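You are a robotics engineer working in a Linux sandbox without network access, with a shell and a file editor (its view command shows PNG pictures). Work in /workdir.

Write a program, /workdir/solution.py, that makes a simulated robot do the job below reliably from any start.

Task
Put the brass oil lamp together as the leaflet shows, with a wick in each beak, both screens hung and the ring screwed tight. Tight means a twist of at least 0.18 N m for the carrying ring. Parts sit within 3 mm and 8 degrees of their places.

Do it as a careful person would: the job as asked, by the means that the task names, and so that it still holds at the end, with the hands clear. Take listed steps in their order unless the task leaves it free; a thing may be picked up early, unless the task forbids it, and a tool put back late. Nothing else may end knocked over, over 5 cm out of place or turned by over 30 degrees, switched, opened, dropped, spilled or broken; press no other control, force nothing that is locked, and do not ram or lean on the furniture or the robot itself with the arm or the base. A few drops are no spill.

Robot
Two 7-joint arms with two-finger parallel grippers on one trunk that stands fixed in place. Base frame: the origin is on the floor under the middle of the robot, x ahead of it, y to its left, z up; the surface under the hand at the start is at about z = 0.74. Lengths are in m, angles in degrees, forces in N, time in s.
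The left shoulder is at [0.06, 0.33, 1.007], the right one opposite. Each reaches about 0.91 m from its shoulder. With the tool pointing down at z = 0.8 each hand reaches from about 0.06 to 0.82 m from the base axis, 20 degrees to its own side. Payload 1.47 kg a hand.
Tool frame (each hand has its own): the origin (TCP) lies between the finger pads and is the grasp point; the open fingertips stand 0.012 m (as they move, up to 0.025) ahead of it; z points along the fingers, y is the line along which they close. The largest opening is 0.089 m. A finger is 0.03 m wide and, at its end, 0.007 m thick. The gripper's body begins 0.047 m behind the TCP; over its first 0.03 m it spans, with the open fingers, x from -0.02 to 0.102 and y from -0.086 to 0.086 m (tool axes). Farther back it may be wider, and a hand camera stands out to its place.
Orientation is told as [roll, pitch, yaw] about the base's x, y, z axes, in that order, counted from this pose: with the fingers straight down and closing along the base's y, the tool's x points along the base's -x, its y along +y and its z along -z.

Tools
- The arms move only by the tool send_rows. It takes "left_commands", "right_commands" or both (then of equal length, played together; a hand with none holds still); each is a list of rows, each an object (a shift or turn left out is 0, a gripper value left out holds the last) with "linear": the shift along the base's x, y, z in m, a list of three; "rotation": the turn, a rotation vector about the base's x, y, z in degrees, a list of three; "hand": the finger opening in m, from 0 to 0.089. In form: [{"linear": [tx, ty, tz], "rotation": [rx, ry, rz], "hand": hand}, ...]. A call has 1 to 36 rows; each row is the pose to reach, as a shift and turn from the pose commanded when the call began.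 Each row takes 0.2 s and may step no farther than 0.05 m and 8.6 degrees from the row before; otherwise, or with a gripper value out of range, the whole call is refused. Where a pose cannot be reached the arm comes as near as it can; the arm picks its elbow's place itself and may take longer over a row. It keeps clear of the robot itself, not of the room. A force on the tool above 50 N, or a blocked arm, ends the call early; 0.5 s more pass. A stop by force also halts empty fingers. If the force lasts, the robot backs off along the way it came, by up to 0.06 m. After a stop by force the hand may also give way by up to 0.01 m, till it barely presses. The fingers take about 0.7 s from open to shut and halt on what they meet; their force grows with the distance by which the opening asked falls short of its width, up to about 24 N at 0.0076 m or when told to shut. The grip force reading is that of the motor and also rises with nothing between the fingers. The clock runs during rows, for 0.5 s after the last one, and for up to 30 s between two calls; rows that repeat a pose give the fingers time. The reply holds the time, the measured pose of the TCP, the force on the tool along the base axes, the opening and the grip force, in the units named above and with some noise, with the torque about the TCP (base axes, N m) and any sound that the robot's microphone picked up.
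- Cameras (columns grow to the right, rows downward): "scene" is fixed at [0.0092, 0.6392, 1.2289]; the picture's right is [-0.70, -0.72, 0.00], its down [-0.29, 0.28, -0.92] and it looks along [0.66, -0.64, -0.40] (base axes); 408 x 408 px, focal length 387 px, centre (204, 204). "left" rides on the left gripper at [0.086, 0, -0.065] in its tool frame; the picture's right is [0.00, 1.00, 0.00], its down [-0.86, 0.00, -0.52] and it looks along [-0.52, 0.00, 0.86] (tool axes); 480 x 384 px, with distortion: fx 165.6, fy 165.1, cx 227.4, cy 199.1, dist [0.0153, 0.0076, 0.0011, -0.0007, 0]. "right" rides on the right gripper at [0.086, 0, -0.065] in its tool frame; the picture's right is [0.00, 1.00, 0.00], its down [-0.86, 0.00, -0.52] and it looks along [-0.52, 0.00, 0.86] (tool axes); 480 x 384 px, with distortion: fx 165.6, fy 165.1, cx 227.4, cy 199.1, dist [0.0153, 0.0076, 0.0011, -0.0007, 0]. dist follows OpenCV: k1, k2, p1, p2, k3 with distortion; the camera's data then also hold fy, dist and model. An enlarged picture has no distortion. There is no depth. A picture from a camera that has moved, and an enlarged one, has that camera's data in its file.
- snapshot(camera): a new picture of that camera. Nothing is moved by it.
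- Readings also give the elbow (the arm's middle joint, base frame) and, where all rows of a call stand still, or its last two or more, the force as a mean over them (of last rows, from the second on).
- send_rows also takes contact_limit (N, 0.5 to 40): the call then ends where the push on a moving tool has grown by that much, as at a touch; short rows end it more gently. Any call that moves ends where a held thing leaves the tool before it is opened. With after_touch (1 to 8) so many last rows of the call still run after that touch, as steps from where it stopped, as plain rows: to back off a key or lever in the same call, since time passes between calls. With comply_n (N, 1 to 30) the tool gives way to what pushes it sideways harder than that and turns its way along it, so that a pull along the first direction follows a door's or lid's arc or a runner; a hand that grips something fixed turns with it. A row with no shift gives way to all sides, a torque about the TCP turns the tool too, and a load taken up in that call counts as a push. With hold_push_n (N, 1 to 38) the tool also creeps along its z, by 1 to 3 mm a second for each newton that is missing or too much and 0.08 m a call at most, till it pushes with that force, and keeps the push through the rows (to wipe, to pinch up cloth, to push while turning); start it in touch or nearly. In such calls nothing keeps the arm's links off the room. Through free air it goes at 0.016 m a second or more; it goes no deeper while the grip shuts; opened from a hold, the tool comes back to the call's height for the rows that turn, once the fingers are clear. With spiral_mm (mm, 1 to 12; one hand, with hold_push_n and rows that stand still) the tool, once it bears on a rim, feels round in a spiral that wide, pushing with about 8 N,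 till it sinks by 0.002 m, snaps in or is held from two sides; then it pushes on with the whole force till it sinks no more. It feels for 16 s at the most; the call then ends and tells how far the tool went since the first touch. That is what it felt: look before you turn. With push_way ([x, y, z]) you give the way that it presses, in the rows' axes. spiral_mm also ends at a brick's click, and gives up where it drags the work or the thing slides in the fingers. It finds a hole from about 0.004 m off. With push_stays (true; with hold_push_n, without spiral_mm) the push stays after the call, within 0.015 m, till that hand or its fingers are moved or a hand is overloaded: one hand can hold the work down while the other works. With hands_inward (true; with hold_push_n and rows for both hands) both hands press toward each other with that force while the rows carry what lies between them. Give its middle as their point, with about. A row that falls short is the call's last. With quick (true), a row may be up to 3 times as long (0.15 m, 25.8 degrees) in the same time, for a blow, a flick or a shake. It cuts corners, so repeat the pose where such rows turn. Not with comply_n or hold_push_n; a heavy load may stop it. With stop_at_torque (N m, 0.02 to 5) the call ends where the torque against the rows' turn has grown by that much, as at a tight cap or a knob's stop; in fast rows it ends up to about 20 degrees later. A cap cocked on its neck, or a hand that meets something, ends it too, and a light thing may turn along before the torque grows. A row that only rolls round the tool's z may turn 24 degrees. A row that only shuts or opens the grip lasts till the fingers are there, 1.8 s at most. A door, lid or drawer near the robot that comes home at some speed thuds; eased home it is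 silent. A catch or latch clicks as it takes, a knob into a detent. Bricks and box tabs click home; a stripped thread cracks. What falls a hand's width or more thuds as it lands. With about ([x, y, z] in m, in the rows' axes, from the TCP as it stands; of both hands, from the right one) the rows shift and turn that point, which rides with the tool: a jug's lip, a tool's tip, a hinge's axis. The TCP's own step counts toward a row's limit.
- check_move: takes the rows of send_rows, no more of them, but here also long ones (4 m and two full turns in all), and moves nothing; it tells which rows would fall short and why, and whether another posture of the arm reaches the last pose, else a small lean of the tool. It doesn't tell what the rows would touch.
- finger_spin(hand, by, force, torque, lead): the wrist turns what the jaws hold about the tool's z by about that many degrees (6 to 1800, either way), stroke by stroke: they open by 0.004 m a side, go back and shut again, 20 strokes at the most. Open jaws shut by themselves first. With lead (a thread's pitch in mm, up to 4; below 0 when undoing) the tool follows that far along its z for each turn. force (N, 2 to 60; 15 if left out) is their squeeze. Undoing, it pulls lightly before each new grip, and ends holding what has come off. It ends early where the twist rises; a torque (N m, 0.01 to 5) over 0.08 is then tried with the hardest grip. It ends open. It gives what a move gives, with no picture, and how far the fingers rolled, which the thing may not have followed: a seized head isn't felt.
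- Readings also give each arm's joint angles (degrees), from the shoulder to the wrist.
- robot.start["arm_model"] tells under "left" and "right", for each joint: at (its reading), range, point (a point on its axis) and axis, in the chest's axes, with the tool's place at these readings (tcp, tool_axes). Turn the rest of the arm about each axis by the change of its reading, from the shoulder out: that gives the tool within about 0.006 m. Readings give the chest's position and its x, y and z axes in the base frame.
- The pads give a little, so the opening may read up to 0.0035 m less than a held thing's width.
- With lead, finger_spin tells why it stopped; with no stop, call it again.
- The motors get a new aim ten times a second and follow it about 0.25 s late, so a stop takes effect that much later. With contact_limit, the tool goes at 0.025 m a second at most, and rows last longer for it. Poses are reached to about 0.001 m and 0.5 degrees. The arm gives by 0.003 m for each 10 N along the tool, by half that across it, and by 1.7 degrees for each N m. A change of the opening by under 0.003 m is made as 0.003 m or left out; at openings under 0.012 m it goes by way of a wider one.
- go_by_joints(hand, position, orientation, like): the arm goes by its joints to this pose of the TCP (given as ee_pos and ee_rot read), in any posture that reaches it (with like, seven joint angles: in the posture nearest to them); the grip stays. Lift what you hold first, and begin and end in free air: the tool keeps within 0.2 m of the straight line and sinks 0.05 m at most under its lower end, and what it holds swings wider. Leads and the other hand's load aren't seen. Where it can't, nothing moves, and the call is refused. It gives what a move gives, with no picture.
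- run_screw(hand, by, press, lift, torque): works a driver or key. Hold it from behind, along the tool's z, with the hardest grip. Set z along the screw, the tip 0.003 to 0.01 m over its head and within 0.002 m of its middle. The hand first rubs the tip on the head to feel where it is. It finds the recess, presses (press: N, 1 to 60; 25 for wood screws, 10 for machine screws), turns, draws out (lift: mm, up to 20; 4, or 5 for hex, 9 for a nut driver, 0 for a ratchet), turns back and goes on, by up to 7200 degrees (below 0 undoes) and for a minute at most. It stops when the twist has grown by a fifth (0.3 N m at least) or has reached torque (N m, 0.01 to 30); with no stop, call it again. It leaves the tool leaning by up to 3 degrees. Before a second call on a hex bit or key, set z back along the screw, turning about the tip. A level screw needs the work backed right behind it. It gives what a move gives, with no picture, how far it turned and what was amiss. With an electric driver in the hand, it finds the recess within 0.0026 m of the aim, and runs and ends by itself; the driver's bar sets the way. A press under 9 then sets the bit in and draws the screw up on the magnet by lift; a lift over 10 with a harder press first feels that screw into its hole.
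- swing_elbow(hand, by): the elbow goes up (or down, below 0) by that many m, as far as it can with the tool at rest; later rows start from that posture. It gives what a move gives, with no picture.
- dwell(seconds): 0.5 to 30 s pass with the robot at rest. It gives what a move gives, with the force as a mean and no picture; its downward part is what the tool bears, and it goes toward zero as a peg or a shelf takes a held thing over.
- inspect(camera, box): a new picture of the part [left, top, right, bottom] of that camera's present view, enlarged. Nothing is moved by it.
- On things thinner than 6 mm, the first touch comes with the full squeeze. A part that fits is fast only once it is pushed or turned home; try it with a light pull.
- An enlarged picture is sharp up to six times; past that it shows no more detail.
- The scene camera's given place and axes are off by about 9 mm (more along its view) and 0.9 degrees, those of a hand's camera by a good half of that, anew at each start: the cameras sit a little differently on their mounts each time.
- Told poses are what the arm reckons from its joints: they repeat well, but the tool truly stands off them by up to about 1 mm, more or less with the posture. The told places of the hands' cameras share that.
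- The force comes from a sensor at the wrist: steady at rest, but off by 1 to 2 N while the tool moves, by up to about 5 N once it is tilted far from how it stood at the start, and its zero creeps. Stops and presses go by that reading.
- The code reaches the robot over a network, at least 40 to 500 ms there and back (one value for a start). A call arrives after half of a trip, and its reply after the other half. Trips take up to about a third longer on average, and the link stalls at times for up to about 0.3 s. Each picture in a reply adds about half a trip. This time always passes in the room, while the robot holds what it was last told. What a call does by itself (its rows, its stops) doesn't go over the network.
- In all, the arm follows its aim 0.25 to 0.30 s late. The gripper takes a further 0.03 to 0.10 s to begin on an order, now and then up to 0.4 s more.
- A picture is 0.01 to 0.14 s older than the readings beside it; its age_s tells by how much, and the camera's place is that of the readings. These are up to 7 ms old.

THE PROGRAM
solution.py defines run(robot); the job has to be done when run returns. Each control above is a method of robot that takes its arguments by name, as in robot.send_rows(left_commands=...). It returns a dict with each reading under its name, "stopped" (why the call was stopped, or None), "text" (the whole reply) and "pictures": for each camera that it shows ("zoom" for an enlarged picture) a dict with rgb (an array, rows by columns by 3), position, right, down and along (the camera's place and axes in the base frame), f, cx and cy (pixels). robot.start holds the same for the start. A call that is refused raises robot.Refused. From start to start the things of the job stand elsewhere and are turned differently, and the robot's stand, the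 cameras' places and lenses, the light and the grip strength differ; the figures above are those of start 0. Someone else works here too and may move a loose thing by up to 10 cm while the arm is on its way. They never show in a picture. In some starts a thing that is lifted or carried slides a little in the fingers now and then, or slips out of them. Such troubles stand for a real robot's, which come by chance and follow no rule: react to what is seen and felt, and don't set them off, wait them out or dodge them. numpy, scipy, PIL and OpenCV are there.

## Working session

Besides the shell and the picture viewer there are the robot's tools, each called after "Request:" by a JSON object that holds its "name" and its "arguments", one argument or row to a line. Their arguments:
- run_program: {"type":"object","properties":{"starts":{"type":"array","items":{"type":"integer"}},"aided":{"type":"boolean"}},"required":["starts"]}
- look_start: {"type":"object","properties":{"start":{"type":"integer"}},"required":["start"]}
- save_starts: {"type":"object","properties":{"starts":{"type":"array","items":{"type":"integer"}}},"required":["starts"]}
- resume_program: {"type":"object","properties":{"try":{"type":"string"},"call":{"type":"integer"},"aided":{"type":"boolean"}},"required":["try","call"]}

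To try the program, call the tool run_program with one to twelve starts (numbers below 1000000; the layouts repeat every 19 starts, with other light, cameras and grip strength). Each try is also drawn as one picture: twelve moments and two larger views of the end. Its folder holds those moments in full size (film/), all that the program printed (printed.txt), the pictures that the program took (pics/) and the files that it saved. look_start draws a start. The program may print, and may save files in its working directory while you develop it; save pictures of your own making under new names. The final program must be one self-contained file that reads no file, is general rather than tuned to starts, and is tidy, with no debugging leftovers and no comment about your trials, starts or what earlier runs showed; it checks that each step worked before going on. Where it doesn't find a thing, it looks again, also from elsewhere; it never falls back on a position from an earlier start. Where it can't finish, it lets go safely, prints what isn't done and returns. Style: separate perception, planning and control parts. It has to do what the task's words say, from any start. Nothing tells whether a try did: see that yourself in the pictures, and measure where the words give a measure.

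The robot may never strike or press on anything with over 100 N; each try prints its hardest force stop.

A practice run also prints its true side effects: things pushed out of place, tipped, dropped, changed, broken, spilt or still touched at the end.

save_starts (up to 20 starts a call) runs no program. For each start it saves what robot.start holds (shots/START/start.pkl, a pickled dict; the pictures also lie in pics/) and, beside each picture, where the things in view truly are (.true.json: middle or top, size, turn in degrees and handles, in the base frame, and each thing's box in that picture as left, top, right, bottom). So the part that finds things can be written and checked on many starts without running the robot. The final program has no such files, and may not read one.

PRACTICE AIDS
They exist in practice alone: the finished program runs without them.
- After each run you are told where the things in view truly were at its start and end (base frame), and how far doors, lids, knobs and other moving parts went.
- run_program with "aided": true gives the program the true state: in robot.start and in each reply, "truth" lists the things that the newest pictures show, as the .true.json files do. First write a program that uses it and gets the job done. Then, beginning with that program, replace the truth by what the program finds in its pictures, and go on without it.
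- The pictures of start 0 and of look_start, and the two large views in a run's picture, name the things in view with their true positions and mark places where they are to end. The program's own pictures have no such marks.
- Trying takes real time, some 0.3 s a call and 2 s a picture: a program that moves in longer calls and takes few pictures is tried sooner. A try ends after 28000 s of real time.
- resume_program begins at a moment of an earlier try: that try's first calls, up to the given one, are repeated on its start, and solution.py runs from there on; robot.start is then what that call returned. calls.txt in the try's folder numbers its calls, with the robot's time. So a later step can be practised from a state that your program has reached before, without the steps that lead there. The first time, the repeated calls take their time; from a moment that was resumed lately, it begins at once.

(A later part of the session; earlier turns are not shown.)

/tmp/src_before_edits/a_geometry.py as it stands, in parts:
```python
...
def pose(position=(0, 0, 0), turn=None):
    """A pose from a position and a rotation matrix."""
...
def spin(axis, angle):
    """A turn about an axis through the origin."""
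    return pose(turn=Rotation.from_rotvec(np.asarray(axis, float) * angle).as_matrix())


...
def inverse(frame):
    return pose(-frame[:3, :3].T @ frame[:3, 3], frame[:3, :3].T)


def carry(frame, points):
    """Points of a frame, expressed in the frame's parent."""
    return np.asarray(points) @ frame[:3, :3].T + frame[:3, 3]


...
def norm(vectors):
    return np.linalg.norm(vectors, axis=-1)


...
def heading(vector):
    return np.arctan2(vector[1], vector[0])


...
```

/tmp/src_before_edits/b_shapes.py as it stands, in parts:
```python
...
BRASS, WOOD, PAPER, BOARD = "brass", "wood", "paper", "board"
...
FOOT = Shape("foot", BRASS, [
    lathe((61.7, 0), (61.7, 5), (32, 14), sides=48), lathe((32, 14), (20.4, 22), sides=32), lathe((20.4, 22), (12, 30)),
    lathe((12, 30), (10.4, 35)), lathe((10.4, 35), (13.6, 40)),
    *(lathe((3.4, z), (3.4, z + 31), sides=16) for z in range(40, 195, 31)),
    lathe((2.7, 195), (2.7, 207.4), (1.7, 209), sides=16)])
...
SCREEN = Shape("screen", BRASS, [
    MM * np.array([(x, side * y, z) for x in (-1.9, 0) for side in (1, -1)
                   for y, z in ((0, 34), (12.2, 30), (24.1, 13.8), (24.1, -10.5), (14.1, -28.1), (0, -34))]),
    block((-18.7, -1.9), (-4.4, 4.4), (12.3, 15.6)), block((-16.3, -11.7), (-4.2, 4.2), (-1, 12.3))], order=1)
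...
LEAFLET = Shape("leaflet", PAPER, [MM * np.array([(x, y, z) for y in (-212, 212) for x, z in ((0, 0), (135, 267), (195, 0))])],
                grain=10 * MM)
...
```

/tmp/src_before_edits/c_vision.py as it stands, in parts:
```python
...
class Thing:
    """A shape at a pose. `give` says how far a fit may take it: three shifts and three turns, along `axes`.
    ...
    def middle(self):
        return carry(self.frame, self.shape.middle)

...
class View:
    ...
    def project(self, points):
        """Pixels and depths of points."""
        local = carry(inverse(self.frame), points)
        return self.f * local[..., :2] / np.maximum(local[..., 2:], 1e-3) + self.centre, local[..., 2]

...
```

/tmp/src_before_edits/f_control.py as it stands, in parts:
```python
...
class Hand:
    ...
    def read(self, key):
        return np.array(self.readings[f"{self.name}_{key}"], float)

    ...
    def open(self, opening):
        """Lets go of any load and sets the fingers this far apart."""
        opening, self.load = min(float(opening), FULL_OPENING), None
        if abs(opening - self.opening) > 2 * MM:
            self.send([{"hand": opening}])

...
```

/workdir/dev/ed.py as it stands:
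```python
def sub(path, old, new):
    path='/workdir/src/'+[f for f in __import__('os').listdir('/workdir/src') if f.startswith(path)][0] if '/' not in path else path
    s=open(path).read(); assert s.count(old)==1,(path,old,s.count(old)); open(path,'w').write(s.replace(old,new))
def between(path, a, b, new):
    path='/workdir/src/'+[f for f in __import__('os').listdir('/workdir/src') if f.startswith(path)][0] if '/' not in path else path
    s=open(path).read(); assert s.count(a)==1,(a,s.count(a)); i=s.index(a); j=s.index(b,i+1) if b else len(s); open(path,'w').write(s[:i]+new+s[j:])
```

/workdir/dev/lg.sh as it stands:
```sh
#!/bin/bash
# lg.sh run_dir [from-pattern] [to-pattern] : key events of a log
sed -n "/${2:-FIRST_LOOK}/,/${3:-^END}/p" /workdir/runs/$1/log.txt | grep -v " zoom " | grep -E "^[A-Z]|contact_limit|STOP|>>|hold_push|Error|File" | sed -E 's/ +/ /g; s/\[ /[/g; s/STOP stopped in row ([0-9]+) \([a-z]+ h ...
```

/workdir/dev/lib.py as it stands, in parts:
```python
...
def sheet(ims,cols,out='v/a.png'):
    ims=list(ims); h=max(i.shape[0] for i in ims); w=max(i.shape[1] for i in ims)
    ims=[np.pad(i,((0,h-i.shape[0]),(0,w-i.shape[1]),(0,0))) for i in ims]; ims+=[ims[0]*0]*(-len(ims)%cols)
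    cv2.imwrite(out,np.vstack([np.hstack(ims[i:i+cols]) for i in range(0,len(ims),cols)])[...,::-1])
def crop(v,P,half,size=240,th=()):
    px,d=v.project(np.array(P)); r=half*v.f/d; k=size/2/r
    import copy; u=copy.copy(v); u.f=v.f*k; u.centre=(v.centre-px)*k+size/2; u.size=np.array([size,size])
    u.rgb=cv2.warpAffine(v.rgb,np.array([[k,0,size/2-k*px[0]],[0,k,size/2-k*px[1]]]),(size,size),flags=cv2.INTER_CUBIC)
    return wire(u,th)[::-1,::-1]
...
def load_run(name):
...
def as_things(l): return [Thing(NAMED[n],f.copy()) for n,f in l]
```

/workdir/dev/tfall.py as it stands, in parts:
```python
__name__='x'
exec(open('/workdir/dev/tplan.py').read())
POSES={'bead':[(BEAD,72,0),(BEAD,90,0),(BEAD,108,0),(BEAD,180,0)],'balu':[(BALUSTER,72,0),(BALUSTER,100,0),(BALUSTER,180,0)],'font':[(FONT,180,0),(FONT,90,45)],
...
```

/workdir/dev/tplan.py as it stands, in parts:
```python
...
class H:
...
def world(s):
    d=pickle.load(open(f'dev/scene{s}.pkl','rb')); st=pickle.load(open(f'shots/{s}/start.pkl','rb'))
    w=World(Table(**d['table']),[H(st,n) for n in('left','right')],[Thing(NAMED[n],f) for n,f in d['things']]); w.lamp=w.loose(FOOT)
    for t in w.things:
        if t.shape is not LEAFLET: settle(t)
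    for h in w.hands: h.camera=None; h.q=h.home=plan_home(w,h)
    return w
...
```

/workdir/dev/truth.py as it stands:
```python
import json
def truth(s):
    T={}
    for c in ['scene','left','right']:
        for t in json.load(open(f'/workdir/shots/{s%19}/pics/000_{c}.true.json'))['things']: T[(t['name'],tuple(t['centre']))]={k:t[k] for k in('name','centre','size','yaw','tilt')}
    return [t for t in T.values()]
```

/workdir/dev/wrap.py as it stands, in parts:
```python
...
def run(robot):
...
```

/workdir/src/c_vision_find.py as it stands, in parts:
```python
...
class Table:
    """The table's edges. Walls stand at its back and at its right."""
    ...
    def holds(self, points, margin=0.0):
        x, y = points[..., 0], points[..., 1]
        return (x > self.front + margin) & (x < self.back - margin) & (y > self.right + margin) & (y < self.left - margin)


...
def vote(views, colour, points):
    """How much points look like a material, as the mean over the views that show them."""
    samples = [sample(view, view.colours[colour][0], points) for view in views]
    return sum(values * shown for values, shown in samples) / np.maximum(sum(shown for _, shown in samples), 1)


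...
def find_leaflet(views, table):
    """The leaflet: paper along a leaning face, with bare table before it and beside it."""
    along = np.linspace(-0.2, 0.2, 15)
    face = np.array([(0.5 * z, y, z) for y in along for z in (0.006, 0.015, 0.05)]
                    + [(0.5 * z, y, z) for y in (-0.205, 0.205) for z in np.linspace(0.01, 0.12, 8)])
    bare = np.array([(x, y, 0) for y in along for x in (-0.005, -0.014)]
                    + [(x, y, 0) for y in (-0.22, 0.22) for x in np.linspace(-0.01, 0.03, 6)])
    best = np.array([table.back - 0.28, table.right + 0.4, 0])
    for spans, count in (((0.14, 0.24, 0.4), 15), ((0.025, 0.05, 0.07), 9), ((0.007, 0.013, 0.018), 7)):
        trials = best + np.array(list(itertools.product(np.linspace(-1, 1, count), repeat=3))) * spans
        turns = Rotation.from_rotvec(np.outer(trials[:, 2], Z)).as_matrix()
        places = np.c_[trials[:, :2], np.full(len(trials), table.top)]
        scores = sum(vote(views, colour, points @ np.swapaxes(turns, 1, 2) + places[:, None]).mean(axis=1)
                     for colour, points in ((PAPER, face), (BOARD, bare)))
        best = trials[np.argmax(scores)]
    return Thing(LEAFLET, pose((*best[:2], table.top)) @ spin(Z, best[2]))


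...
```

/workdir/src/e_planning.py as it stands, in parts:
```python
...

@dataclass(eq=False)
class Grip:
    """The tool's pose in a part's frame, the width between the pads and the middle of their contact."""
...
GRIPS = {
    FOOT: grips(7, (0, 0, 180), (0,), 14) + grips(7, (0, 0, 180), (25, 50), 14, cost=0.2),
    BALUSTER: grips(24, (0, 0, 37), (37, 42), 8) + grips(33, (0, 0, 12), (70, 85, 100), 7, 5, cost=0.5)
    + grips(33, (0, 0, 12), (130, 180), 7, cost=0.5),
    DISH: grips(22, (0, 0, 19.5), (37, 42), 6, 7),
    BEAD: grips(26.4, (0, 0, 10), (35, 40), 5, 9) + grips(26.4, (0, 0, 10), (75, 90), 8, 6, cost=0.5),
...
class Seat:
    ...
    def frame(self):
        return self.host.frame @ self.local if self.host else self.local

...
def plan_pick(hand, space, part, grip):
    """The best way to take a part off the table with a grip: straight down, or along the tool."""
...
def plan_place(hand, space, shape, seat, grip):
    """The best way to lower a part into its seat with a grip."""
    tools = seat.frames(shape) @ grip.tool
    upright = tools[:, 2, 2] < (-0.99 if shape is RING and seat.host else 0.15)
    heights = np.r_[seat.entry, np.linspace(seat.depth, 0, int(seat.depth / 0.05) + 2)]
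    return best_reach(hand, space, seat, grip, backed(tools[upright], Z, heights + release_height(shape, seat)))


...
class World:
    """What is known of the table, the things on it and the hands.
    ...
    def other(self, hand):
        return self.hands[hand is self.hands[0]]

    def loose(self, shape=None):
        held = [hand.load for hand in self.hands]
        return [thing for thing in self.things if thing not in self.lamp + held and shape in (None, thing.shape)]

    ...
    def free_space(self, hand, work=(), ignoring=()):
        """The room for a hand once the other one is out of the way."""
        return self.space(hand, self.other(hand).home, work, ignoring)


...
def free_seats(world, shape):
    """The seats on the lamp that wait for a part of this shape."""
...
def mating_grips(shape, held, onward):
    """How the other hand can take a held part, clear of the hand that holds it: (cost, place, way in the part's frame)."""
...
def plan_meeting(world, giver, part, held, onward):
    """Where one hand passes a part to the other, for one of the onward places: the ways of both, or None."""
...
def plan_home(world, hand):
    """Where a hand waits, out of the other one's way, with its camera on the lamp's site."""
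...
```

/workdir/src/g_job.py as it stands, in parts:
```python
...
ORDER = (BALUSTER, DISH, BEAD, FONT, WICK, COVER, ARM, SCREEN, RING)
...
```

```bash
cd /workdir && cat src/d_kinematics.py; grep -h "would meet\|out of reach" runs/02*/log.txt | cut -c1-220
```

```text
# ======================================================================================
# Planning: the arms' kinematics and the robot's shape
# ======================================================================================

AMPLE = 0.03  # gaps are counted up to this width
FULL_OPENING = 0.089


class Chain:
    """Kinematics of one arm. Joint angles come in stacks, one posture a row."""

    def __init__(self, model, chest):
        self.zero = np.radians(model["at"])
        self.low, self.high = np.radians(model["range"]).T
        self.points = carry(chest, model["point"])
        self.axes = unit(np.array(model["axis"], float) @ chest[:3, :3].T)
        tool_axes = Rotation.from_matrix(np.array(model["tool_axes"]).T).as_matrix()
        self.tool = chest @ pose(model["tcp"], tool_axes)
        self.skews = np.cross(np.eye(3), self.axes[:, None])
        self.shoulder = self.points[0]
        self.sense, self.roll_sense = np.sign(self.axes[0, 2]), np.sign(self.axes[6] @ self.tool[:3, 2])

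    def forward(self, q):
        """The tool's poses, and the points and directions of the joints' axes."""
        change = (np.atleast_2d(q) - self.zero)[..., None, None]
        turns = np.eye(3) + np.sin(change) * self.skews + (1 - np.cos(change)) * (self.skews @ self.skews)
        count = len(turns)
        points, axes = np.empty((2, count, 7, 3))
        turn, place, previous = np.tile(np.eye(3), (count, 1, 1)), self.points[0], self.points[0]
        for i in range(7):
            place = place + turn @ (self.points[i] - previous)
            points[:, i], axes[:, i], previous = place, turn @ self.axes[i], self.points[i]
            turn = turn @ turns[:, i]
        tools = np.tile(np.eye(4), (count, 1, 1))
        tools[:, :3, :3] = turn @ self.tool[:3, :3]
        tools[:, :3, 3] = place + turn @ (self.tool[:3, 3] - previous)
        return tools, points, axes

    def track(self, q, goals, rounds=3):
        """Least joint motion towards the goals, as the robot follows rows. Also tells which arrived."""
        q = np.array(np.atleast_2d(q), float)
        for done in range(rounds + 1):
            tools, points, axes = self.forward(q)
            error = np.hstack([goals[:, :3, 3] - tools[:, :3, 3], 0.3 * turn_between(tools, goals)])
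            if done == rounds or norm(error).max() < 0.1 * MM:
                break
            rates = np.concatenate([np.cross(axes, tools[:, None, :3, 3] - points), 0.3 * axes], axis=2)
            gram = np.swapaxes(rates, 1, 2) @ rates + 2e-5 * np.eye(6)
            step = (rates @ np.linalg.solve(gram, error[..., None]))[..., 0]
            q += step * np.minimum(1, 0.45 / np.maximum(abs(step).max(axis=1, keepdims=True), 1e-9))
        return q, norm(error) < 0.5 * MM

    def postures(self, goals):
        """Elbow-up postures that reach the goals, with the index of the goal that each reaches."""
        goals = np.asarray(goals)
        swivels = np.radians([(0, 10), (40, 30), (-40, 30), (40, -30), (-40, -30), (75, 45), (-75, 45)])
        index = np.repeat(np.arange(len(goals)), len(swivels))
        goals, (swivel, lean) = goals[index], np.tile(swivels, (len(goals), 1)).T
        wrist = goals[:, :3, 3] - 0.25 * goals[:, :3, 2] - self.shoulder
        q = np.tile(np.radians([0, 0, 0, 100, 0, 70, 0]), (len(goals), 1))
        q[:, 0] = self.sense * np.arctan2(wrist[:, 1], wrist[:, 0]) + swivel
        q[:, 1], q[:, 2] = lean, -swivel
        for _ in range(2):
            tools, _, axes = self.forward(q)
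            q[:, 6] += np.sum(turn_between(tools, goals) * axes[:, 6], axis=1)
        q, arrived = self.track(q, goals, rounds=16)
        q[:, 6] = wrap(q[:, 6])
        keep = arrived & (self.slack(q) > 0)
        return q[keep], index[keep]

    def slack(self, q):
        """How far postures are from the joints' ends, a stretched elbow and a straight or folded wrist."""
        low = np.maximum(self.low + 5 * DEG, np.radians([-180, -100, -180, 36, -135, 6, -180]))
        high = np.minimum(self.high - 5 * DEG, np.radians([180, 100, 180, 169, 135, 168, 180]))
        return np.minimum(q - low, high - q).min(axis=-1)

    def spheres(self, q):
        """Spheres (x, y, z, radius) that cover the arm from its shoulder to its flange."""
        tools, points, axes = self.forward(q)
        shoulder, upper, elbow, wrist, hub = (points[:, i] for i in (0, 2, 3, 4, 6))
        forearm = wrist - 0.17 * axes[:, 4] * np.sign(np.sum(axes[:, 4] * (wrist - elbow), axis=1))[:, None]
        flange = tools[:, :3, 3] - 0.17 * tools[:, :3, 2]
        spheres = []
        for a, b, radii in ((shoulder, upper, (0.105, 0.095, 0.07, 0.07)), (elbow, forearm, (0.092, 0.088, 0.07)),
                            (forearm, wrist, (0.055, 0.055, 0.06, 0.068)), (wrist, hub, (0.068, 0.052, 0.052)),
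                            (hub, flange, (0.052, 0.047, 0.047))):
            for i, radius in enumerate(radii):
                spheres.append(np.c_[a + (b - a) * i / (len(radii) - 1), np.full(len(a), radius)])
        return tools, np.stack(spheres, axis=1)

    def column(self):
        return np.array([[*(self.shoulder - drop * Z), 0.07] for drop in (0.08, 0.14, 0.2, 0.26)])


def fingertip(opening):
    """How far the fingertips stand ahead of the tool's origin."""
    return np.sqrt(0.055 ** 2 - (opening / 2 - 0.009) ** 2) - 0.0302


def hand_boxes(opening):
    """The gripper as boxes in the tool's frame: their poses and half sizes. The pads come first."""
    half, tip = opening / 2 / MM, fingertip(opening) / MM
    finger = [(16, half, half + 7, tip - 41, tip), (9, half + 7, half + 14, tip - 45, tip - 6),
              (14, half + 2, half + 24, tip - 62, tip - 41), (8, half + 18, half + 47, tip - 98, tip - 54),
              (14, 13 + max(half - 11, 0) / 2, half + 14, -50, tip - 50)]
    spans = [((-x, x), sorted((side * y0, side * y1)), (z0, z1)) for x, y0, y1, z0, z1 in finger for side in (1, -1)]
    spans += [((-23, 23), (-51, 51), (-62, -47)), ((-28, 28), (-51, 51), (-90, -62)),
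              ((-36, 36), (-50, 50), (-150, -90)), ((-56, -28), (-17, 17), (-116, -79))]
    spans = np.array(spans) * MM
    poses = [pose(middle) for middle in spans.mean(axis=2)]
    poses += [pose((0.088, 0, -0.079)) @ spin(Y, -31 * DEG), pose((0.056, 0, -0.103)) @ spin(Y, -33 * DEG)]
    halves = np.vstack([np.diff(spans)[..., 0] / 2, (0.015, 0.015, 0.015), (0.028, 0.007, 0.005)])
    return np.array(poses), halves


HAND_SPHERES = np.array([(0, 0, -0.115, 0.065), (0, 0.04, -0.06, 0.05), (0, -0.04, -0.06, 0.05), (0, 0.035, -0.005, 0.035),
                         (0, -0.035, -0.005, 0.035), (0.088, 0, -0.079, 0.028), (0.055, 0, -0.1, 0.025)])


def hand_spheres(tools):
    centres = np.einsum("nij,kj->nki", tools[:, :3, :3], HAND_SPHERES[:, :3]) + tools[:, None, :3, 3]
    return np.concatenate([centres, np.tile(HAND_SPHERES[:, 3:], (len(tools), 1, 1))], axis=2)


@cache
def hand_shape(opening_mm):
    return Shape("hand", None, box_corners(hand_boxes(opening_mm * MM)).reshape(-1, 8, 3), grain=4 * MM)


def box_corners(boxes):
    poses, halves = boxes
    return ((CORNERS * halves[:, None]) @ np.swapaxes(poses[:, :3, :3], 1, 2) + poses[:, None, :3, 3]).reshape(-1, 3)


def box_gap(tools, boxes, cloud):
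    """The gap between boxes that ride on the tool and a cloud of small spheres, for each tool pose."""
    poses, halves = boxes
    corners = box_corners(boxes)
    low, high = np.float32([corners.min(axis=0) - AMPLE, corners.max(axis=0) + AMPLE])[..., None]
    turns = np.float32(np.concatenate(poses[:, :3, :3], axis=1).T)
    shifts, halves = np.float32([np.einsum("bi,bij->bj", poses[:, :3, 3], poses[:, :3, :3]), halves])[..., None]
    middles, span = tools[:, :3, 3], norm(corners).max() + AMPLE
    gaps = np.full(len(tools), AMPLE)
    if len(tools) == 0 or len(cloud) == 0:
        return gaps
    cloud = cloud[np.all((cloud[:, :3] > middles.min(axis=0) - span) & (cloud[:, :3] < middles.max(axis=0) + span), axis=1)]
    points = cloud[:, :3].T.astype(np.float32)
    for i, tool in enumerate(tools.astype(np.float32)):
        local = tool[:3, :3].T @ (points - tool[:3, 3:])
        inside = np.flatnonzero(np.all((local > low) & (local < high), axis=0))
        if len(inside):
            beyond = np.maximum(abs((turns @ local[:, inside]).reshape(len(poses), 3, -1) - shifts) - halves, 0)
            gaps[i] = min(AMPLE, (np.sqrt((beyond ** 2).sum(axis=1).min(axis=0)) - cloud[inside, 3]).min())
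    return gaps


class Space:
    """The room as one arm meets it: the table, the walls, the other arm's links and two clouds of things.

    `work` is what the hand is meant to come close to; gaps to it count threefold.
    """

    def __init__(self, chain, table, other_arm, things, work):
        self.chain, self.table, self.other_arm, self.things, self.work = chain, table, other_arm, things, work
        self.tree = cKDTree(np.vstack([things, work])[::11, :3])

    def wall_gap(self, points):
        return np.minimum(points[..., 1] - self.table.right, self.table.back - points[..., 0]) - 0.012

    def floor_gap(self, tools, boxes):
        """How high the boxes stay over the table, for each tool pose."""
        return (tools[:, 2, :3] @ box_corners(boxes).T).min(axis=1) + tools[:, 2, 3] - self.table.top

    def hand_gap(self, tools, boxes):
        """The gap between the boxes and the things and walls, for each tool pose."""
        walls = self.wall_gap(box_corners(boxes) @ np.swapaxes(tools[:, :3, :3], 1, 2) + tools[:, None, :3, 3])
        return np.min([walls.min(axis=1), box_gap(tools, boxes, self.things), 3 * box_gap(tools, boxes, self.work)], axis=0)

    def arm_gap(self, q):
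        """The gap between the arm's links and everything else, the robot included, for each posture."""
        tools, links = self.chain.spheres(q)
        hand = hand_spheres(tools)
        own = np.concatenate([links[:, :4], np.tile(self.chain.column(), (len(links), 1, 1))], axis=1)
        room = np.minimum(self.wall_gap(links), links[..., 2] - self.table.top) - links[..., 3]
        things = self.tree.query(links[:, 2:, :3], eps=0.03, distance_upper_bound=0.14)[0] - links[:, 2:, 3] - 0.008
        gaps = [room.min(axis=1), things.min(axis=1),
                sphere_gap(hand, self.other_arm) - 0.01, sphere_gap(links, self.other_arm) - 0.01,
                sphere_gap(np.concatenate([hand, links[:, 10:]], axis=1), own) + 0.02,
                sphere_gap(hand[:, 5:], links[:, 5:10]) + 0.01]
        return np.minimum(np.min(gaps, axis=0), AMPLE)


def sphere_gap(a, b):
    """The least gap between two sets of spheres, for each set of the stack a."""
    return (norm(a[:, :, None, :3] - b[..., None, :, :3]) - a[..., 3:] - b[..., None, :, 3]).min(axis=(1, 2))


def joint_way(a, b, stride=2.5 * DEG):
    """Postures along the straight way in joint space; the outer joints move the hand less."""
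    count = int(np.max(abs(b - a) * (1, 1, 0.8, 0.8, 0.5, 0.5, 0.3)) / stride) + 2
    return np.linspace(a, b, count)


def effort(a, b):
    return norm((b - a) * (1, 1, 0.8, 0.8, 0.5, 0.5, 0.35))


def plan_travel(space, start, goal, boxes):
    """Postures that lead from start to goal by straight joint moves through free space, or None."""
    chain = space.chain
    ends = np.array([start, goal])
    tools = chain.forward(ends)[0]

    def clearance(frames):
        return np.minimum(space.hand_gap(frames, boxes), space.floor_gap(frames, boxes))

    hand_ends, arm_ends = clearance(tools), space.arm_gap(ends)

    def free(a, b):
        way = joint_way(a, b)
        way_tools = chain.forward(way)[0]
        apart = norm(way_tools[:, None, :3, 3] - tools[:, :3, 3])
        need = np.minimum((hand_ends - 0.002 + 0.25 * apart).min(axis=1), 0.025)
        return (np.all(space.arm_gap(way) > min(arm_ends.min() - 0.004, 0.005))
                and np.all(clearance(way_tools) > need))

    if free(start, goal):
        return [goal]
    seeds = np.array([start, goal, (2 * start + goal) / 3, (start + 2 * goal) / 3])
    seed_tools = chain.forward(seeds)[0]
    nodes, random = [start, goal], np.random.default_rng(0)
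    for height in (0.12, 0.2, 0.28, 0.36):
        for pull in (0, 0.12):
            lifted = seed_tools.copy()
            lifted[:, 2, 3] = np.maximum(lifted[:, 2, 3], space.table.top + height)
            lifted[:, :3, 3] -= pull * unit((lifted[:, :3, 3] - chain.shoulder) * (1, 1, 0))
            nodes.extend(chain.track(seeds, lifted, rounds=8)[0])
    upright = np.radians([0, -10, 0, 100, 0, 85, 0]) + seeds * (1, 0, 1, 0, 0, 0, 1)
    nodes.extend(upright)
    nodes.extend(upright[random.integers(4, size=40)] + random.normal(size=(40, 7)) * 0.35)
    nodes = np.array(nodes)
    usable = (chain.slack(nodes) > -3 * DEG) & (space.arm_gap(nodes) > 0.005)
    usable &= clearance(chain.forward(nodes)[0]) > 0.02
    nodes = np.vstack([ends, nodes[2:][usable[2:]]])
    costs, proven = effort(nodes[:, None], nodes) + 0.25, set()
    for _ in range(150):
        route = cheapest_route(costs)
        if route is None:
            return None
        for leg in zip(route, route[1:]):
            if leg not in proven and not free(*nodes[list(leg)]):
                costs[leg] = costs[leg[::-1]] = np.inf
                break
            proven.add(leg)
        else:
            return list(nodes[route[1:]])
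    return None


def cheapest_route(costs):
    """The cheapest sequence of nodes from node 0 to node 1, or None."""
    before = shortest_path(costs, indices=0, return_predecessors=True)[1]
    route = [1]
    while route[0] > 0:
        route.insert(0, int(before[route[0]]))
    return route if route[0] == 0 else None

     >> right hand out of reach, approached as far as the arm can: row 14 (row 14: the arm would meet the other arm; short by 0.004 m and 0.0 degrees)
     >> right hand out of reach, approached as far as the arm can: row 1, 2 (row 1: the arm would meet the robot's body; short by 0.0 m and 0.0 degrees)
     >> right hand out of reach, approached as far as the arm can: row 2 (row 2: the arm would meet the robot's body; short by 0.0 m and 0.0 degrees)
     >> right hand out of reach, approached as far as the arm can: row 2 (row 2: the arm would meet the other arm; short by 0.007 m and 0.0 degrees)
```

```bash
cd /workdir && dev/lg.sh 026_start9 "MOUNT_NEXT screen$" | grep -v "rivals\|^CONFIRM.*True\| c4 .* g[0-9.]* *$" | cut -c1-150 | head -120
```

```text
MOUNT_NEXT screen
PICK <right grip [48] cost 0.9 at [429.2 -563.6 768.7] z[0 -0.1 -1 ]> 
 475 t946 r n=9 P[429.7 -565.2 847.2] F[0.8 -0.8 -0.3] T[10 9 -1] g0.0 STOP stopped in row 9 (right hand): the held thing left the tool; the commanded
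MISHAP in mount_next the screen slipped out of the fingers
TAKE_STOCK 
SEATED screen False d[0 0 0] s0.01/179
SEATED screen False d[0.1 0 -0.4] r[0 0.1 0.3] s0.08/24
REST#111 screen n4 [370.8 -510.4 755.5] t98 m0.96 [([0.371, -0.511, 0.757], 97)]
STOCK missing [] screen[370.8 -510.4 757.1]t98
MOUNT_NEXT screen
PICK <right grip [64] cost 0.5 at [363.6 -520.1 776.4] z[0 0.3 -1 ]> 
PASS_OVER right 
PUT_ON <left grip [] cost 1.0 at [404.5 9.2 914.4] z[0.1 -1 -0.2]> 
LOCATE#114 screen d[0.7 0 0.4] r[0 0.2 0 ] s0.68/172 | foot [-0.3 -2.4] | font 0.2 | arm 0.1 
LOCATE#115 screen d[-0.5 -0.3 0.3] r[0 0.1 0 ] s0.62/156 | foot [-0.1 -0.1] | font -0.0 | arm 0.1 
 545 t1084 l n=31 c4.5 P[404 7 915.8] F[0.7 -1.1 -0.1] T[-20 0 -5] g64.0 TOUCH 25
LAMP#116 | foot [0.1 0 ] | font 0.0 | arm 6.7 
SEATED screen False d[-1.2 0.9 1.4] r[1 0.4 0.4] s0.19/122
MISHAP in put_on the screen is not seen in its seat
MISHAP in mount_next the screen is not seen in its seat
TAKE_STOCK 
SEATED screen True d[0 0 0] r[0 0 -0.1] s0.36/15
SEATED screen False d[0 -0.1 0.2] r[-0.2 -0.1 -0.3] s0.00/201
STOCK missing []
MOUNT_NEXT screen
PLAN_CLEARING 
PICK <right grip [64] cost 1.1 at [654.1 -242.7 781.4] z[-0.3 0 -0.9]> 
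PUT_DOWN <right grip [] cost 0.3 at [505.9 -416.3 781.8] z[-0.3 0 -0.9]> 
 589 t1157 r n=23 c3 P[505.7 -416 781.1] F[0.4 -0.5 -0.2] T[7 6 -2] g9.2 TOUCH 22
MOUNT_NEXT screen
PLAN_CLEARING 
PICK <right grip [64] cost 0.4 at [506.1 -418.4 781.4] z[-0.3 0 -0.9]> 
CONFIRM screen False d[0 0 0]
MISHAP in pick the screen is not where it was
MISHAP in mount_next the screen is not where it was
TAKE_STOCK 
SEATED screen False d[0 0 0.3] r[-0.2 -0.1 -0.3] s0.00/199
REST#127 screen n4 [499.6 -421.2 748.2] t90 m0.96 [([0.499, -0.422, 0.749], 90)]
STOCK missing [] screen[499.6 -421.2 749.6]t90
MOUNT_NEXT screen
PLAN_CLEARING 
PICK <right grip [64] cost 0.4 at [494.3 -415.2 770.9] z[0 0 -1]> 
PUT_DOWN <right grip [] cost 0.3 at [495.9 -419.3 770.8] z[0 0 -1]> 
 645 t1269 r n=23 c3 P[495.8 -419.4 770.6] F[0.5 0.1 0 ] T[-1 6 0] g9.2 TOUCH 23
MOUNT_NEXT screen
PLAN_CLEARING 
PICK <right grip [64] cost 0.3 at [496.4 -418.7 770.9] z[0 0 -1]> 
PUT_DOWN <right grip [] cost 0.3 at [496.2 -419.4 770.5] z[0 0 -1]> 
 657 t1294 r n=23 c3 P[496.2 -419.1 770.4] F[0.9 -0.1 -0.3] T[1 12 0] g8.8 TOUCH 22
MOUNT_NEXT screen
PLAN_CLEARING 
PICK <right grip [64] cost 0.3 at [496.7 -418.6 770.9] z[0 0 -1]> 
PUT_DOWN <right grip [] cost 0.3 at [496.9 -419.8 770.8] z[0 0 -1]> 
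 669 t1319 r n=23 c3 P[496.5 -419.7 770.6] F[0.4 -0.3 -0.1] T[5 5 -1] g9.2 TOUCH 23
MOUNT_NEXT screen
PLAN_CLEARING 
PICK <right grip [64] cost 0.3 at [496.4 -418.7 770.9] z[0 0 -1]> 
PUT_DOWN <right grip [] cost 0.3 at [496.4 -419.5 771.4] z[0 0 -1]> 
 681 t1343 r n=23 c3 P[496.4 -419.7 771.5] F[0.5 -0.2 -0.1] T[4 5 -1] g9.2 TOUCH 22
MOUNT_NEXT screen
PLAN_CLEARING 
PICK <right grip [64] cost 0.3 at [496.7 -419.1 770.9] z[0 0 -1]> 
PUT_DOWN <right grip [] cost 0.3 at [496.3 -419.4 771.3] z[0 0 -1]> 
 693 t1367 r n=23 c3 P[496 -419 771.1] F[0.5 -0.5 0 ] T[8 4 -1] g9.2 TOUCH 22
MOUNT_NEXT screen
PLAN_CLEARING 
PICK <right grip [64] cost 0.3 at [496 -418.7 770.9] z[0 0 -1]> 
PUT_DOWN <right grip [] cost 0.3 at [496.7 -419.7 770.5] z[0 0 -1]> 
 705 t1392 r n=23 c3 P[496 -419.9 770.3] F[0.6 -0.2 0.2] T[2 4 -1] g9.2 TOUCH 23
MOUNT_NEXT screen
PLAN_CLEARING 
PICK <right grip [64] cost 0.3 at [496.2 -419 770.8] z[0 0 -1]> 
PUT_DOWN <right grip [] cost 0.3 at [496.4 -419.5 770.7] z[0 0 -1]> 
 717 t1416 r n=23 c3 P[496.8 -419.6 771 ] F[0.5 -0.1 -0.3] T[1 6 0] g8.8 TOUCH 22
MOUNT_NEXT screen
PLAN_CLEARING 
PICK <right grip [64] cost 0.3 at [497.1 -419.2 770.8] z[0 0 -1]> 
PUT_DOWN <right grip [] cost 0.3 at [496.3 -419.5 770.7] z[0 0 -1]> 
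 729 t1441 r n=23 c3 P[496.5 -419.6 771 ] F[0.2 -0.1 -0.5] T[2 3 -1] g8.8 TOUCH 23
MOUNT_NEXT screen
PLAN_CLEARING 
PICK <right grip [64] cost 0.3 at [496.6 -419 770.8] z[0 0 -1]> 
PUT_DOWN <right grip [] cost 0.3 at [496.9 -419.7 770.8] z[0 0 -1]> 
 741 t1465 r n=23 c3 P[497 -420.5 770.7] F[0.2 -0.4 -0.4] T[5 1 0] g8.8 TOUCH 23
MOUNT_NEXT screen
PLAN_CLEARING 
PICK <right grip [64] cost 0.3 at [496.8 -419.9 770.8] z[0 0 -1]> 
 751 t1482 r n=9 P[497.4 -419.4 857.1] F[-0.2 -0.2 -0.4] T[3 -4 -1] g0.0 STOP stopped in row 9 (right hand): the held thing left the tool; the command
MISHAP in mount_next the screen slipped out of the fingers
TAKE_STOCK 
SEATED screen False d[0 0 0.1] r[0 0 -0.1] s0.00/206
REST#159 screen n4 [477.5 -408.6 748.2] t90 m0.96 [([0.477, -0.409, 0.749], 90)]
STOCK missing [] screen[477.5 -408.6 749.4]t90
MOUNT_NEXT screen
PLAN_CLEARING 
PICK <right grip [64] cost 0.4 at [472.7 -402.3 770.7] z[0 0 -1]> 
PUT_DOWN <right grip [] cost 0.3 at [436.4 -568.8 771.3] z[0 0 -1]> 
 800 t1586 r n=23 c3 P[436.7 -567.9 771 ] F[0.2 0.2 -0.5] T[-4 4 -1] g8.8 TOUCH 23
MOUNT_NEXT screen
PLAN_CLEARING 
PICK <right grip [64] cost 0.3 at [438.1 -567.4 770.9] z[0 0 -1]> 
PUT_DOWN <right grip [] cost 0.3 at [437 -569.2 771 ] z[0 0 -1]> 
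 812 t1610 r n=23 c3 P[437.2 -569.4 771 ] F[0.2 -0.3 -0.6] T[2 3 -1] g8.8 TOUCH 22
MOUNT_NEXT screen
PLAN_CLEARING 
PICK <right grip [64] cost 0.3 at [437 -568.5 770.9] z[0 0 -1]> 
PUT_DOWN <right grip [] cost 0.3 at [436.6 -569 770.6] z[0 0 -1]> 
 824 t1634 r n=23 c3 P[437.1 -568.1 770.6] F[0.1 0 -0.7] T[-6 -1 -1] g8.8 TOUCH 22
MOUNT_NEXT screen
PLAN_CLEARING 
PICK <right grip [64] cost 0.3 at [437.5 -567.6 770.8] z[0 0 -1]> 
PUT_DOWN <right grip [] cost 0.3 at [437 -569.1 771.3] z[0 0 -1]> 
 836 t1659 r n=23 c3 P[437.2 -568.8 771.3] F[0.5 0 -1.1] T[-4 3 0] g8.8 TOUCH 22
MOUNT_NEXT screen
PLAN_CLEARING 
PICK <right grip [64] cost 0.3 at [437.1 -568 770.7] z[0 0 -1]> 
PUT_DOWN <right grip [] cost 0.3 at [436.4 -568.7 770.6] z[0 0 -1]> 
 848 t1683 r n=23 c3 P[436.5 -568.4 771 ] F[0.1 0 -0.8] T[-3 0 -1] g8.8 TOUCH 22
MOUNT_NEXT screen
PLAN_CLEARING 
```

```bash
cd /workdir && export OMP_NUM_THREADS=1 OPENBLAS_NUM_THREADS=1 && cat > dev/wlog.py <<'EOF'
# world_at(run, n): the planner's world at a logged view
__name__='x'
exec(open('/workdir/dev/tplan.py').read())
def world_at(run,n):
    d=pickle.load(open(f'runs/{run}/log.pkl','rb')); s=int(run.split('start')[1])%19; st=pickle.load(open(f'shots/{s}/start.pkl','rb'))
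    n=max(k for k in d['views'] if k<=n)
    w=World(Table(**d['table']),[H(st,x) for x in('left','right')],as_things(d['views'][n]['things']))
    foot=w.loose(FOOT)[0]; w.site=foot.frame[:3,3].copy()
    w.lamp=[foot]+sorted([t for t in w.things if t is not foot and t.shape.colour==BRASS and t.middle[2]>.79 and norm((t.middle-foot.middle)[:2])<.1],key=lambda t:ORDER.index(t.shape))
    for h in w.hands: h.camera=None; h.q=h.home=plan_home(w,h)
    return w
EOF
cat > /tmp/e.py <<'EOF'
exec(open('/workdir/dev/wlog.py').read())
w=world_at('026_start9',660)
print([(t.shape.name,(t.middle*1000).round()) for t in w.lamp[-3:]],[(t.shape.name,(t.middle*1000).round()) for t in w.loose()])
part=w.loose(SCREEN)[0]
for seat in free_seats(w,SCREEN):
    print(seat.frame[:3,3],seat.frame[:3,0],seat.entry)
    for h in w.hands:
        sp=w.free_space(h,w.lamp,[part]); on=[plan_place(h,sp,SCREEN,seat,g) for g in GRIPS[SCREEN]]
        print(h.name,[(i,round(float(p.cost),1)) for i,p in enumerate(on) if p])
        o=w.other(h); print(' picks',[(i,round(float(p.cost),1)) for i,g in enumerate(GRIPS[SCREEN]) for p in [plan_pick(o,w.free_space(o,[part]),part,g)] if p])
        for i in (64,65,66,67): print(i,len(mating_grips(SCREEN,GRIPS[SCREEN][i],on)),bool(plan_meeting(w,o,part,GRIPS[SCREEN][i],on)))
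EOF
python3 /tmp/e.py
```

```text
[('cover', array([451., -79., 901.])), ('screen arm', array([451., -79., 925.])), ('screen', array([403., -18., 912.]))] [('wick stand', array([ 372., -400.,  753.])), ('screen rest', array([ 600., -296.,  772.])), ('carrying ring', array([ 562., -519.,  747.])), ('leaflet', array([ 823., -409.,  874.])), ('screen', array([ 504., -422.,  750.]))]
[ 0.5  -0.15  0.91] [ 0.62 -0.79 -0.  ] 0.065
left []
 picks [(64, 0.3), (65, 1.1), (66, 0.8), (67, 1.3), (68, 2.3)]
64 0 False
65 0 False
66 0 False
67 0 False
right [(0, 0.1), (1, 0.1), (2, 0.1), (3, 0.1), (4, 0.2), (5, 0.1), (6, 0.2), (7, 0.2), (8, 0.2), (9, 0.2), (10, 0.2), (11, 0.2), (12, 0.4), (13, 0.4), (14, 0.4), (15, 0.4), (16, 0.5), (17, 0.4), (18, 0.6), (19, 0.5), (20, 0.6), (21, 0.6), (22, 0.6), (23, 0.6), (24, 0.6), (25, 0.6), (26, 0.5), (27, 0.5), (28, 0.5), (29, 0.5), (30, 0.6), (31, 0.5), (32, 1.0), (33, 0.9), (34, 0.9), (35, 0.9), (36, 0.9), (37, 0.9), (38, 1.1), (39, 0.9), (40, 0.8), (41, 0.8), (42, 0.9), (43, 0.9), (44, 0.9), (45, 0.9), (46, 0.9), (47, 0.9), (48, 1.0), (49, 0.9), (50, 1.0), (51, 0.9), (52, 2.1), (53, 1.4), (58, 0.9), (59, 0.9), (60, 1.3), (61, 1.3)]
 picks []
64 12 True
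65 12 True
66 30 True
67 30 True
```

```bash
cd /workdir && export OMP_NUM_THREADS=1 OPENBLAS_NUM_THREADS=1 && grep -n "^CONFIRM.*False\|^STOCK\|^TAKE\|^EXP\|^REST" runs/026_start4/log.txt | sed -n 10,26p | cut -c1-160; cat > /tmp/b.py <<'EOF'
exec(open('/workdir/dev/lib.py').read())
d,view,_=load_run('026_start4'); ims=[]
r=d['log'][31]; print(r['views'],r['kind'])
sc=as_things(r['scene']); th=Thing(SCREEN,r['after']); L=[t for t in sc if t.shape is LEAFLET]; print(L[0].frame, carry(inverse(L[0].frame),th.middle))
ns=[n for n in sorted(d['views']) if r['views'][0]-36<n<=r['views'][-1]]
for n in ns:
    v=view(n); px,dep=v.project(th.middle)
    if dep>0 and v.holds(px,0): ims.append(crop(v,th.middle,0.11,300,[th]+L))
sheet(ims,4)
EOF
python3 /tmp/b.py
```

```text
174:REST#14 screen n4 [ 513.4 -172.4  745.5] t68 m0.99 [([0.512, -0.173, 0.746], 67)]
176:EXP bead 85 True
196:CONFIRM bead False d[0. 0. 0.] r[0. 0. 0.]
198:EXP MISHAP the bead has not stayed where it was put
199:TAKE_STOCK 
226:CONFIRM screen False d[0. 0. 0.] r[0. 0. 0.]
230:REST#31 screen n1 [ 823.2 -552.1  795.5] t70 m0.81 []
240:REST#32 bead n4 [552.1 259.7 752.8] t23 m0.75 [([0.553, 0.259, 0.752], 83)]
242:STOCK missing [] screen[ 823.2 -552.1  795.5]t70 bead[552.1 259.7 753.1]t23
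243:EXP screen 77 True
262:CONFIRM screen False d[0. 0. 0.] r[0. 0. 0.]
264:EXP MISHAP the screen has not stayed where it was put
265:TAKE_STOCK 
293:CONFIRM screen False d[0. 0. 0.] r[0. 0. 0.]
301:REST#49 screen n3 [ 420.6 -478.2  745.5] t67 m0.96 [([0.42, -0.478, 0.746], 67)]
306:REST#50 screen n1 [ 824.8 -538.7  794.1] t159 m0.79 []
308:STOCK missing [] screen[ 420.6 -478.2  746.8]t67 screen[ 824.8 -538.7  794.1]t159
[187] rest
[[ 0.98 -0.18  0.    0.76]
 [ 0.18  0.98  0.   -0.31]
 [ 0.    0.    1.    0.74]
 [ 0.    0.    0.    1.  ]] [ 0.02 -0.25  0.06]
```

View /workdir/v/a.png

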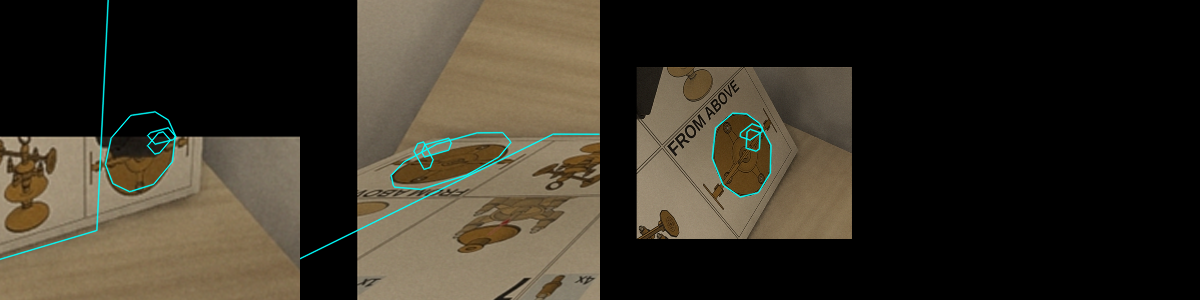

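```bash
cd /workdir && export OMP_NUM_THREADS=1 OPENBLAS_NUM_THREADS=1 && cat > /tmp/l.py <<'EOF'
exec(open('/workdir/dev/lib.py').read())
for run in sorted(glob.glob('runs/02[1-6]_*')):
    d=pickle.load(open(run+'/log.pkl','rb')); tr=[t for v in d['views'].values() for t in (v['truth'] or []) if t['name']=='leaflet']
    L=[Thing(LEAFLET,f) for n,f in d['things'] if n=='leaflet'][0]
    t=tr[0] if tr else None
    print(run[5:],(L.middle*1000).round(),round(np.degrees(heading(L.frame[:2,0]))),t and (t['centre'],t['yaw']+90,t['size']),t and (carry(inverse(L.frame),np.array(t['centre']))*1000).round(),{k:round(float(v),3) for k,v in d['table'].items() if k!='top'}.values())
EOF
python3 /tmp/l.py | sed 's/dict_values//' | cut -c1-200
```

```text
021_start4 [ 862. -299.  874.] 10 ([0.874, -0.392, 0.873], 11.0, [0.42, 0.193, 0.265]) [ 93. -93. 133.] ([0.334, 1.05, -0.66, 0.556])
021_start5 [ 730. -194.  874.] 0 ([0.727, -0.194, 0.873], 0.0, [0.42, 0.193, 0.265]) [ 95.  -0. 133.] ([0.194, 0.89, -0.56, 0.66])
021_start7 [ 877. -277.  874.] 7 ([0.873, -0.277, 0.873], 7.0, [0.42, 0.193, 0.265]) [ 93.   0. 133.] ([0.342, 1.058, -0.616, 0.596])
021_start9 [ 823. -409.  874.] -6 ([0.82, -0.412, 0.873], -6.0, [0.42, 0.193, 0.265]) [ 95.  -3. 133.] ([0.294, 0.99, -0.752, 0.464])
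022_start10 [ 795. -361.  874.] 1 ([0.794, -0.363, 0.873], 1.0, [0.42, 0.193, 0.265]) [ 96.  -2. 133.] ([0.246, 0.958, -0.656, 0.548])
022_start18 [ 870. -447.  874.] 1 ([0.869, -0.448, 0.873], 2.0, [0.42, 0.193, 0.265]) [ 97.  -1. 133.] ([0.35, 1.046, -0.736, 0.452])
022_start6 [ 874. -398.  874.] -2 ([0.869, -0.4, 0.873], -2.0, [0.42, 0.193, 0.265]) [ 93.  -3. 133.] ([0.294, 0.99, -0.76, 0.452])
022_start8 [ 924. -493.  874.] -10 ([0.937, -0.419, 0.873], -10.0, [0.42, 0.193, 0.265]) [ 98.  75. 133.] ([0.39, 1.094, -0.704, 0.504])
023_start11 [ 858. -435.  874.] -14 ([0.878, -0.354, 0.873], -14.0, [0.42, 0.193, 0.265]) [ 97.  83. 133.] ([0.338, 1.046, -0.712, 0.5])
023_start12 [ 799. -439.  874.] 7 ([0.798, -0.437, 0.873], 7.0, [0.42, 0.193, 0.265]) [ 97.   2. 133.] ([0.246, 0.942, -0.696, 0.5])
023_start13 [ 900. -433.  874.] -3 ([0.903, -0.358, 0.873], -3.0, [0.42, 0.193, 0.265]) [ 97.  75. 133.] ([0.334, 1.054, -0.652, 0.572])
023_start14 [ 957. -241.  874.] 2 ([0.955, -0.239, 0.873], -1.0, [0.42, 0.193, 0.265]) [ 96.   2. 133.] ([0.382, 1.086, -0.656, 0.564])
024_start15 [ 768. -427.  874.] 1 ([0.765, -0.347, 0.873], 1.0, [0.42, 0.193, 0.265]) [ 97.  80. 133.] ([0.246, 0.934, -0.7, 0.508])
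024_start16 [ 924. -238.  874.] 1 ([0.923, -0.329, 0.873], 1.0, [0.42, 0.193, 0.265]) [ 95. -90. 133.] ([0.342, 1.058, -0.7, 0.508])
025_start0 [ 961. -293.  874.] -1 ([0.96, -0.295, 0.873], 0.0, [0.42, 0.193, 0.265]) [ 96.  -2. 133.] ([0.39, 1.106, -0.692, 0.52])
025_start17 [ 924. -514.  874.] 0 ([0.919, -0.43, 0.873], 1.0, [0.42, 0.193, 0.265]) [ 93.  84. 133.] ([0.342, 1.042, -0.752, 0.452])
026_start1 [ 830. -301.  874.] 0 ([0.827, -0.303, 0.873], 0.0, [0.42, 0.193, 0.265]) [ 95.  -2. 133.] ([0.286, 0.99, -0.748, 0.46])
026_start4 [ 857. -295.  874.] 10 ([0.874, -0.392, 0.873], 11.0, [0.42, 0.193, 0.265]) [ 97. -99. 133.] ([0.338, 1.05, -0.66, 0.556])
026_start6 [ 871. -398.  874.] -2 ([0.869, -0.4, 0.873], -2.0, [0.42, 0.193, 0.265]) [ 95.  -3. 133.] ([0.294, 0.99, -0.76, 0.452])
026_start9 [ 823. -409.  874.] -6 ([0.82, -0.412, 0.873], -6.0, [0.42, 0.193, 0.265]) [ 95.  -4. 133.] ([0.294, 0.99, -0.752, 0.464])
```

```bash
cd /workdir && export OMP_NUM_THREADS=1 OPENBLAS_NUM_THREADS=1 && python3 - <<'EOF'
exec(open('/workdir/dev/ed.py').read())
between('c_vision_f', '    best = np.array([table.back - 0.28', '@dataclass\nclass Patch', '''    best = pose((table.back - 0.28, table.right + 0.4, table.top))
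    for spans, counts in (((0.14, 0.24, 0.4), (15, 15, 15)), ((0.025, 0.05, 0.07), (9, 5, 9)),
                          ((0.006, 0.18, 0.015), (5, 45, 5)), ((0.005, 0.012, 0.012), (7, 7, 7))):
        steps = itertools.product(*(np.linspace(-span, span, count) for span, count in zip(spans, counts)))
        trials = best @ np.array([pose((x, y, 0)) @ spin(Z, yaw) for x, y, yaw in steps])
        scores = sum(vote(views, colour, points @ np.swapaxes(trials[:, :3, :3], 1, 2) + trials[:, None, :3, 3]).mean(axis=1)
                     for colour, points in ((PAPER, face), (BOARD, bare)))
        best = trials[np.argmax(scores)]
    return Thing(LEAFLET, best)


''')
EOF
cat > /tmp/l.py <<'EOF'
exec(open('/workdir/dev/lib.py').read())
for run in sorted(glob.glob('runs/02[1-6]_*')+glob.glob('runs/018*')):
    d,view,_=load_run(run[5:]); tr=[t for v in d['views'].values() for t in (v['truth'] or []) if t['name']=='leaflet'][0]
    end=int([l for l in open(run+'/log.txt').read().split('STOCK missing')[0].split('\n') if l.startswith('  ')][-1].split()[0])
    ns=[n for n in sorted(d['views']) if n<=end]; table=Table(**d['table']); out=[]
    for V in ([view(n) for n in ns[:2]],[view(n) for n in ns],[view(n,True) for n in ns]):
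        t0=time.time(); L=find_leaflet(V,table); out.append((carry(inverse(L.frame),np.array(tr['centre']))[:2]*1000-(97,0)).round()); out.append(round(np.degrees(heading(L.frame[:2,0]))-tr['yaw']-90))
    print(run[5:],len(ns),*out,round(time.time()-t0,1))
EOF
python3 /tmp/l.py
```

```text
018_start0 10 [ -9. 172.] -3 [ -7. 170.] -1 [-1. -2.] -1 0.6
018_start1 10 [ 20. 172.] 8 [-2. -2.] 0 [-1. -2.] 0 0.5
018_start2 10 [-7.  0.] 0 [-4.  1.] -1 [-3. -1.] 0 0.5
018_start3 10 [ 60. 183.] -5 [-1.  1.] 0 [-3. -2.] 0 0.5
021_start4 10 [   9. -111.] -2 [7. 5.] -1 [-2.  1.] -1 0.5
021_start5 10 [2. 7.] 1 [0. 8.] 0 [-3. -0.] 0 0.4
021_start7 10 [-3. 80.] 2 [-3.  5.] 0 [-2. -0.] 0 0.4
021_start9 10 [ 0. -3.] 2 [-2. -4.] 0 [-3. -3.] 0 0.5
022_start10 10 [-10.   4.] -1 [-7.  5.] -1 [-3. -1.] 0 0.5
022_start18 10 [-2. -7.] -1 [1. 4.] -1 [-0. -1.] -1 0.5
022_start6 10 [ 0. 86.] -4 [-1. -6.] 0 [-2. -1.] -1 0.4
022_start8 10 [-5. 79.] -1 [-2.  4.] 0 [-0. -0.] 0 0.5
023_start11 10 [ 5. 78.] 0 [-2. -1.] 1 [-2. -3.] 0 0.5
023_start12 10 [-1. -5.] -1 [ 1. -2.] 0 [-1. -1.] 0 0.5
023_start13 10 [ -7. -14.] 2 [-5. -8.] 1 [-1. -1.] -1 0.5
023_start14 10 [ 8. 88.] 2 [6. 6.] 0 [-2.  2.] 2 0.5
024_start15 10 [-3. -3.] 1 [-1. -3.] 1 [-2. -1.] 0 0.5
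024_start16 10 [  -2. -107.] 2 [-2. -3.] 1 [-2. -1.] 0 0.5
025_start0 10 [ -6. 169.] -1 [ -7. 174.] -1 [-1. -2.] -1 0.5
025_start17 10 [-3.  0.] -2 [-1. -0.] -2 [-3.  3.] -1 0.5
026_start1 10 [ 20. 175.] 6 [-2. -5.] 0 [-1. -2.] 0 0.5
026_start4 10 [  12. -113.] -4 [7. 4.] 0 [-2. -3.] -1 0.5
026_start6 10 [ 4. 81.] -3 [-1. -6.] 0 [-2. -2.] 0 0.5
026_start9 10 [-1. -5.] 1 [-2. -4.] 0 [-3. -3.] 0 0.4
```

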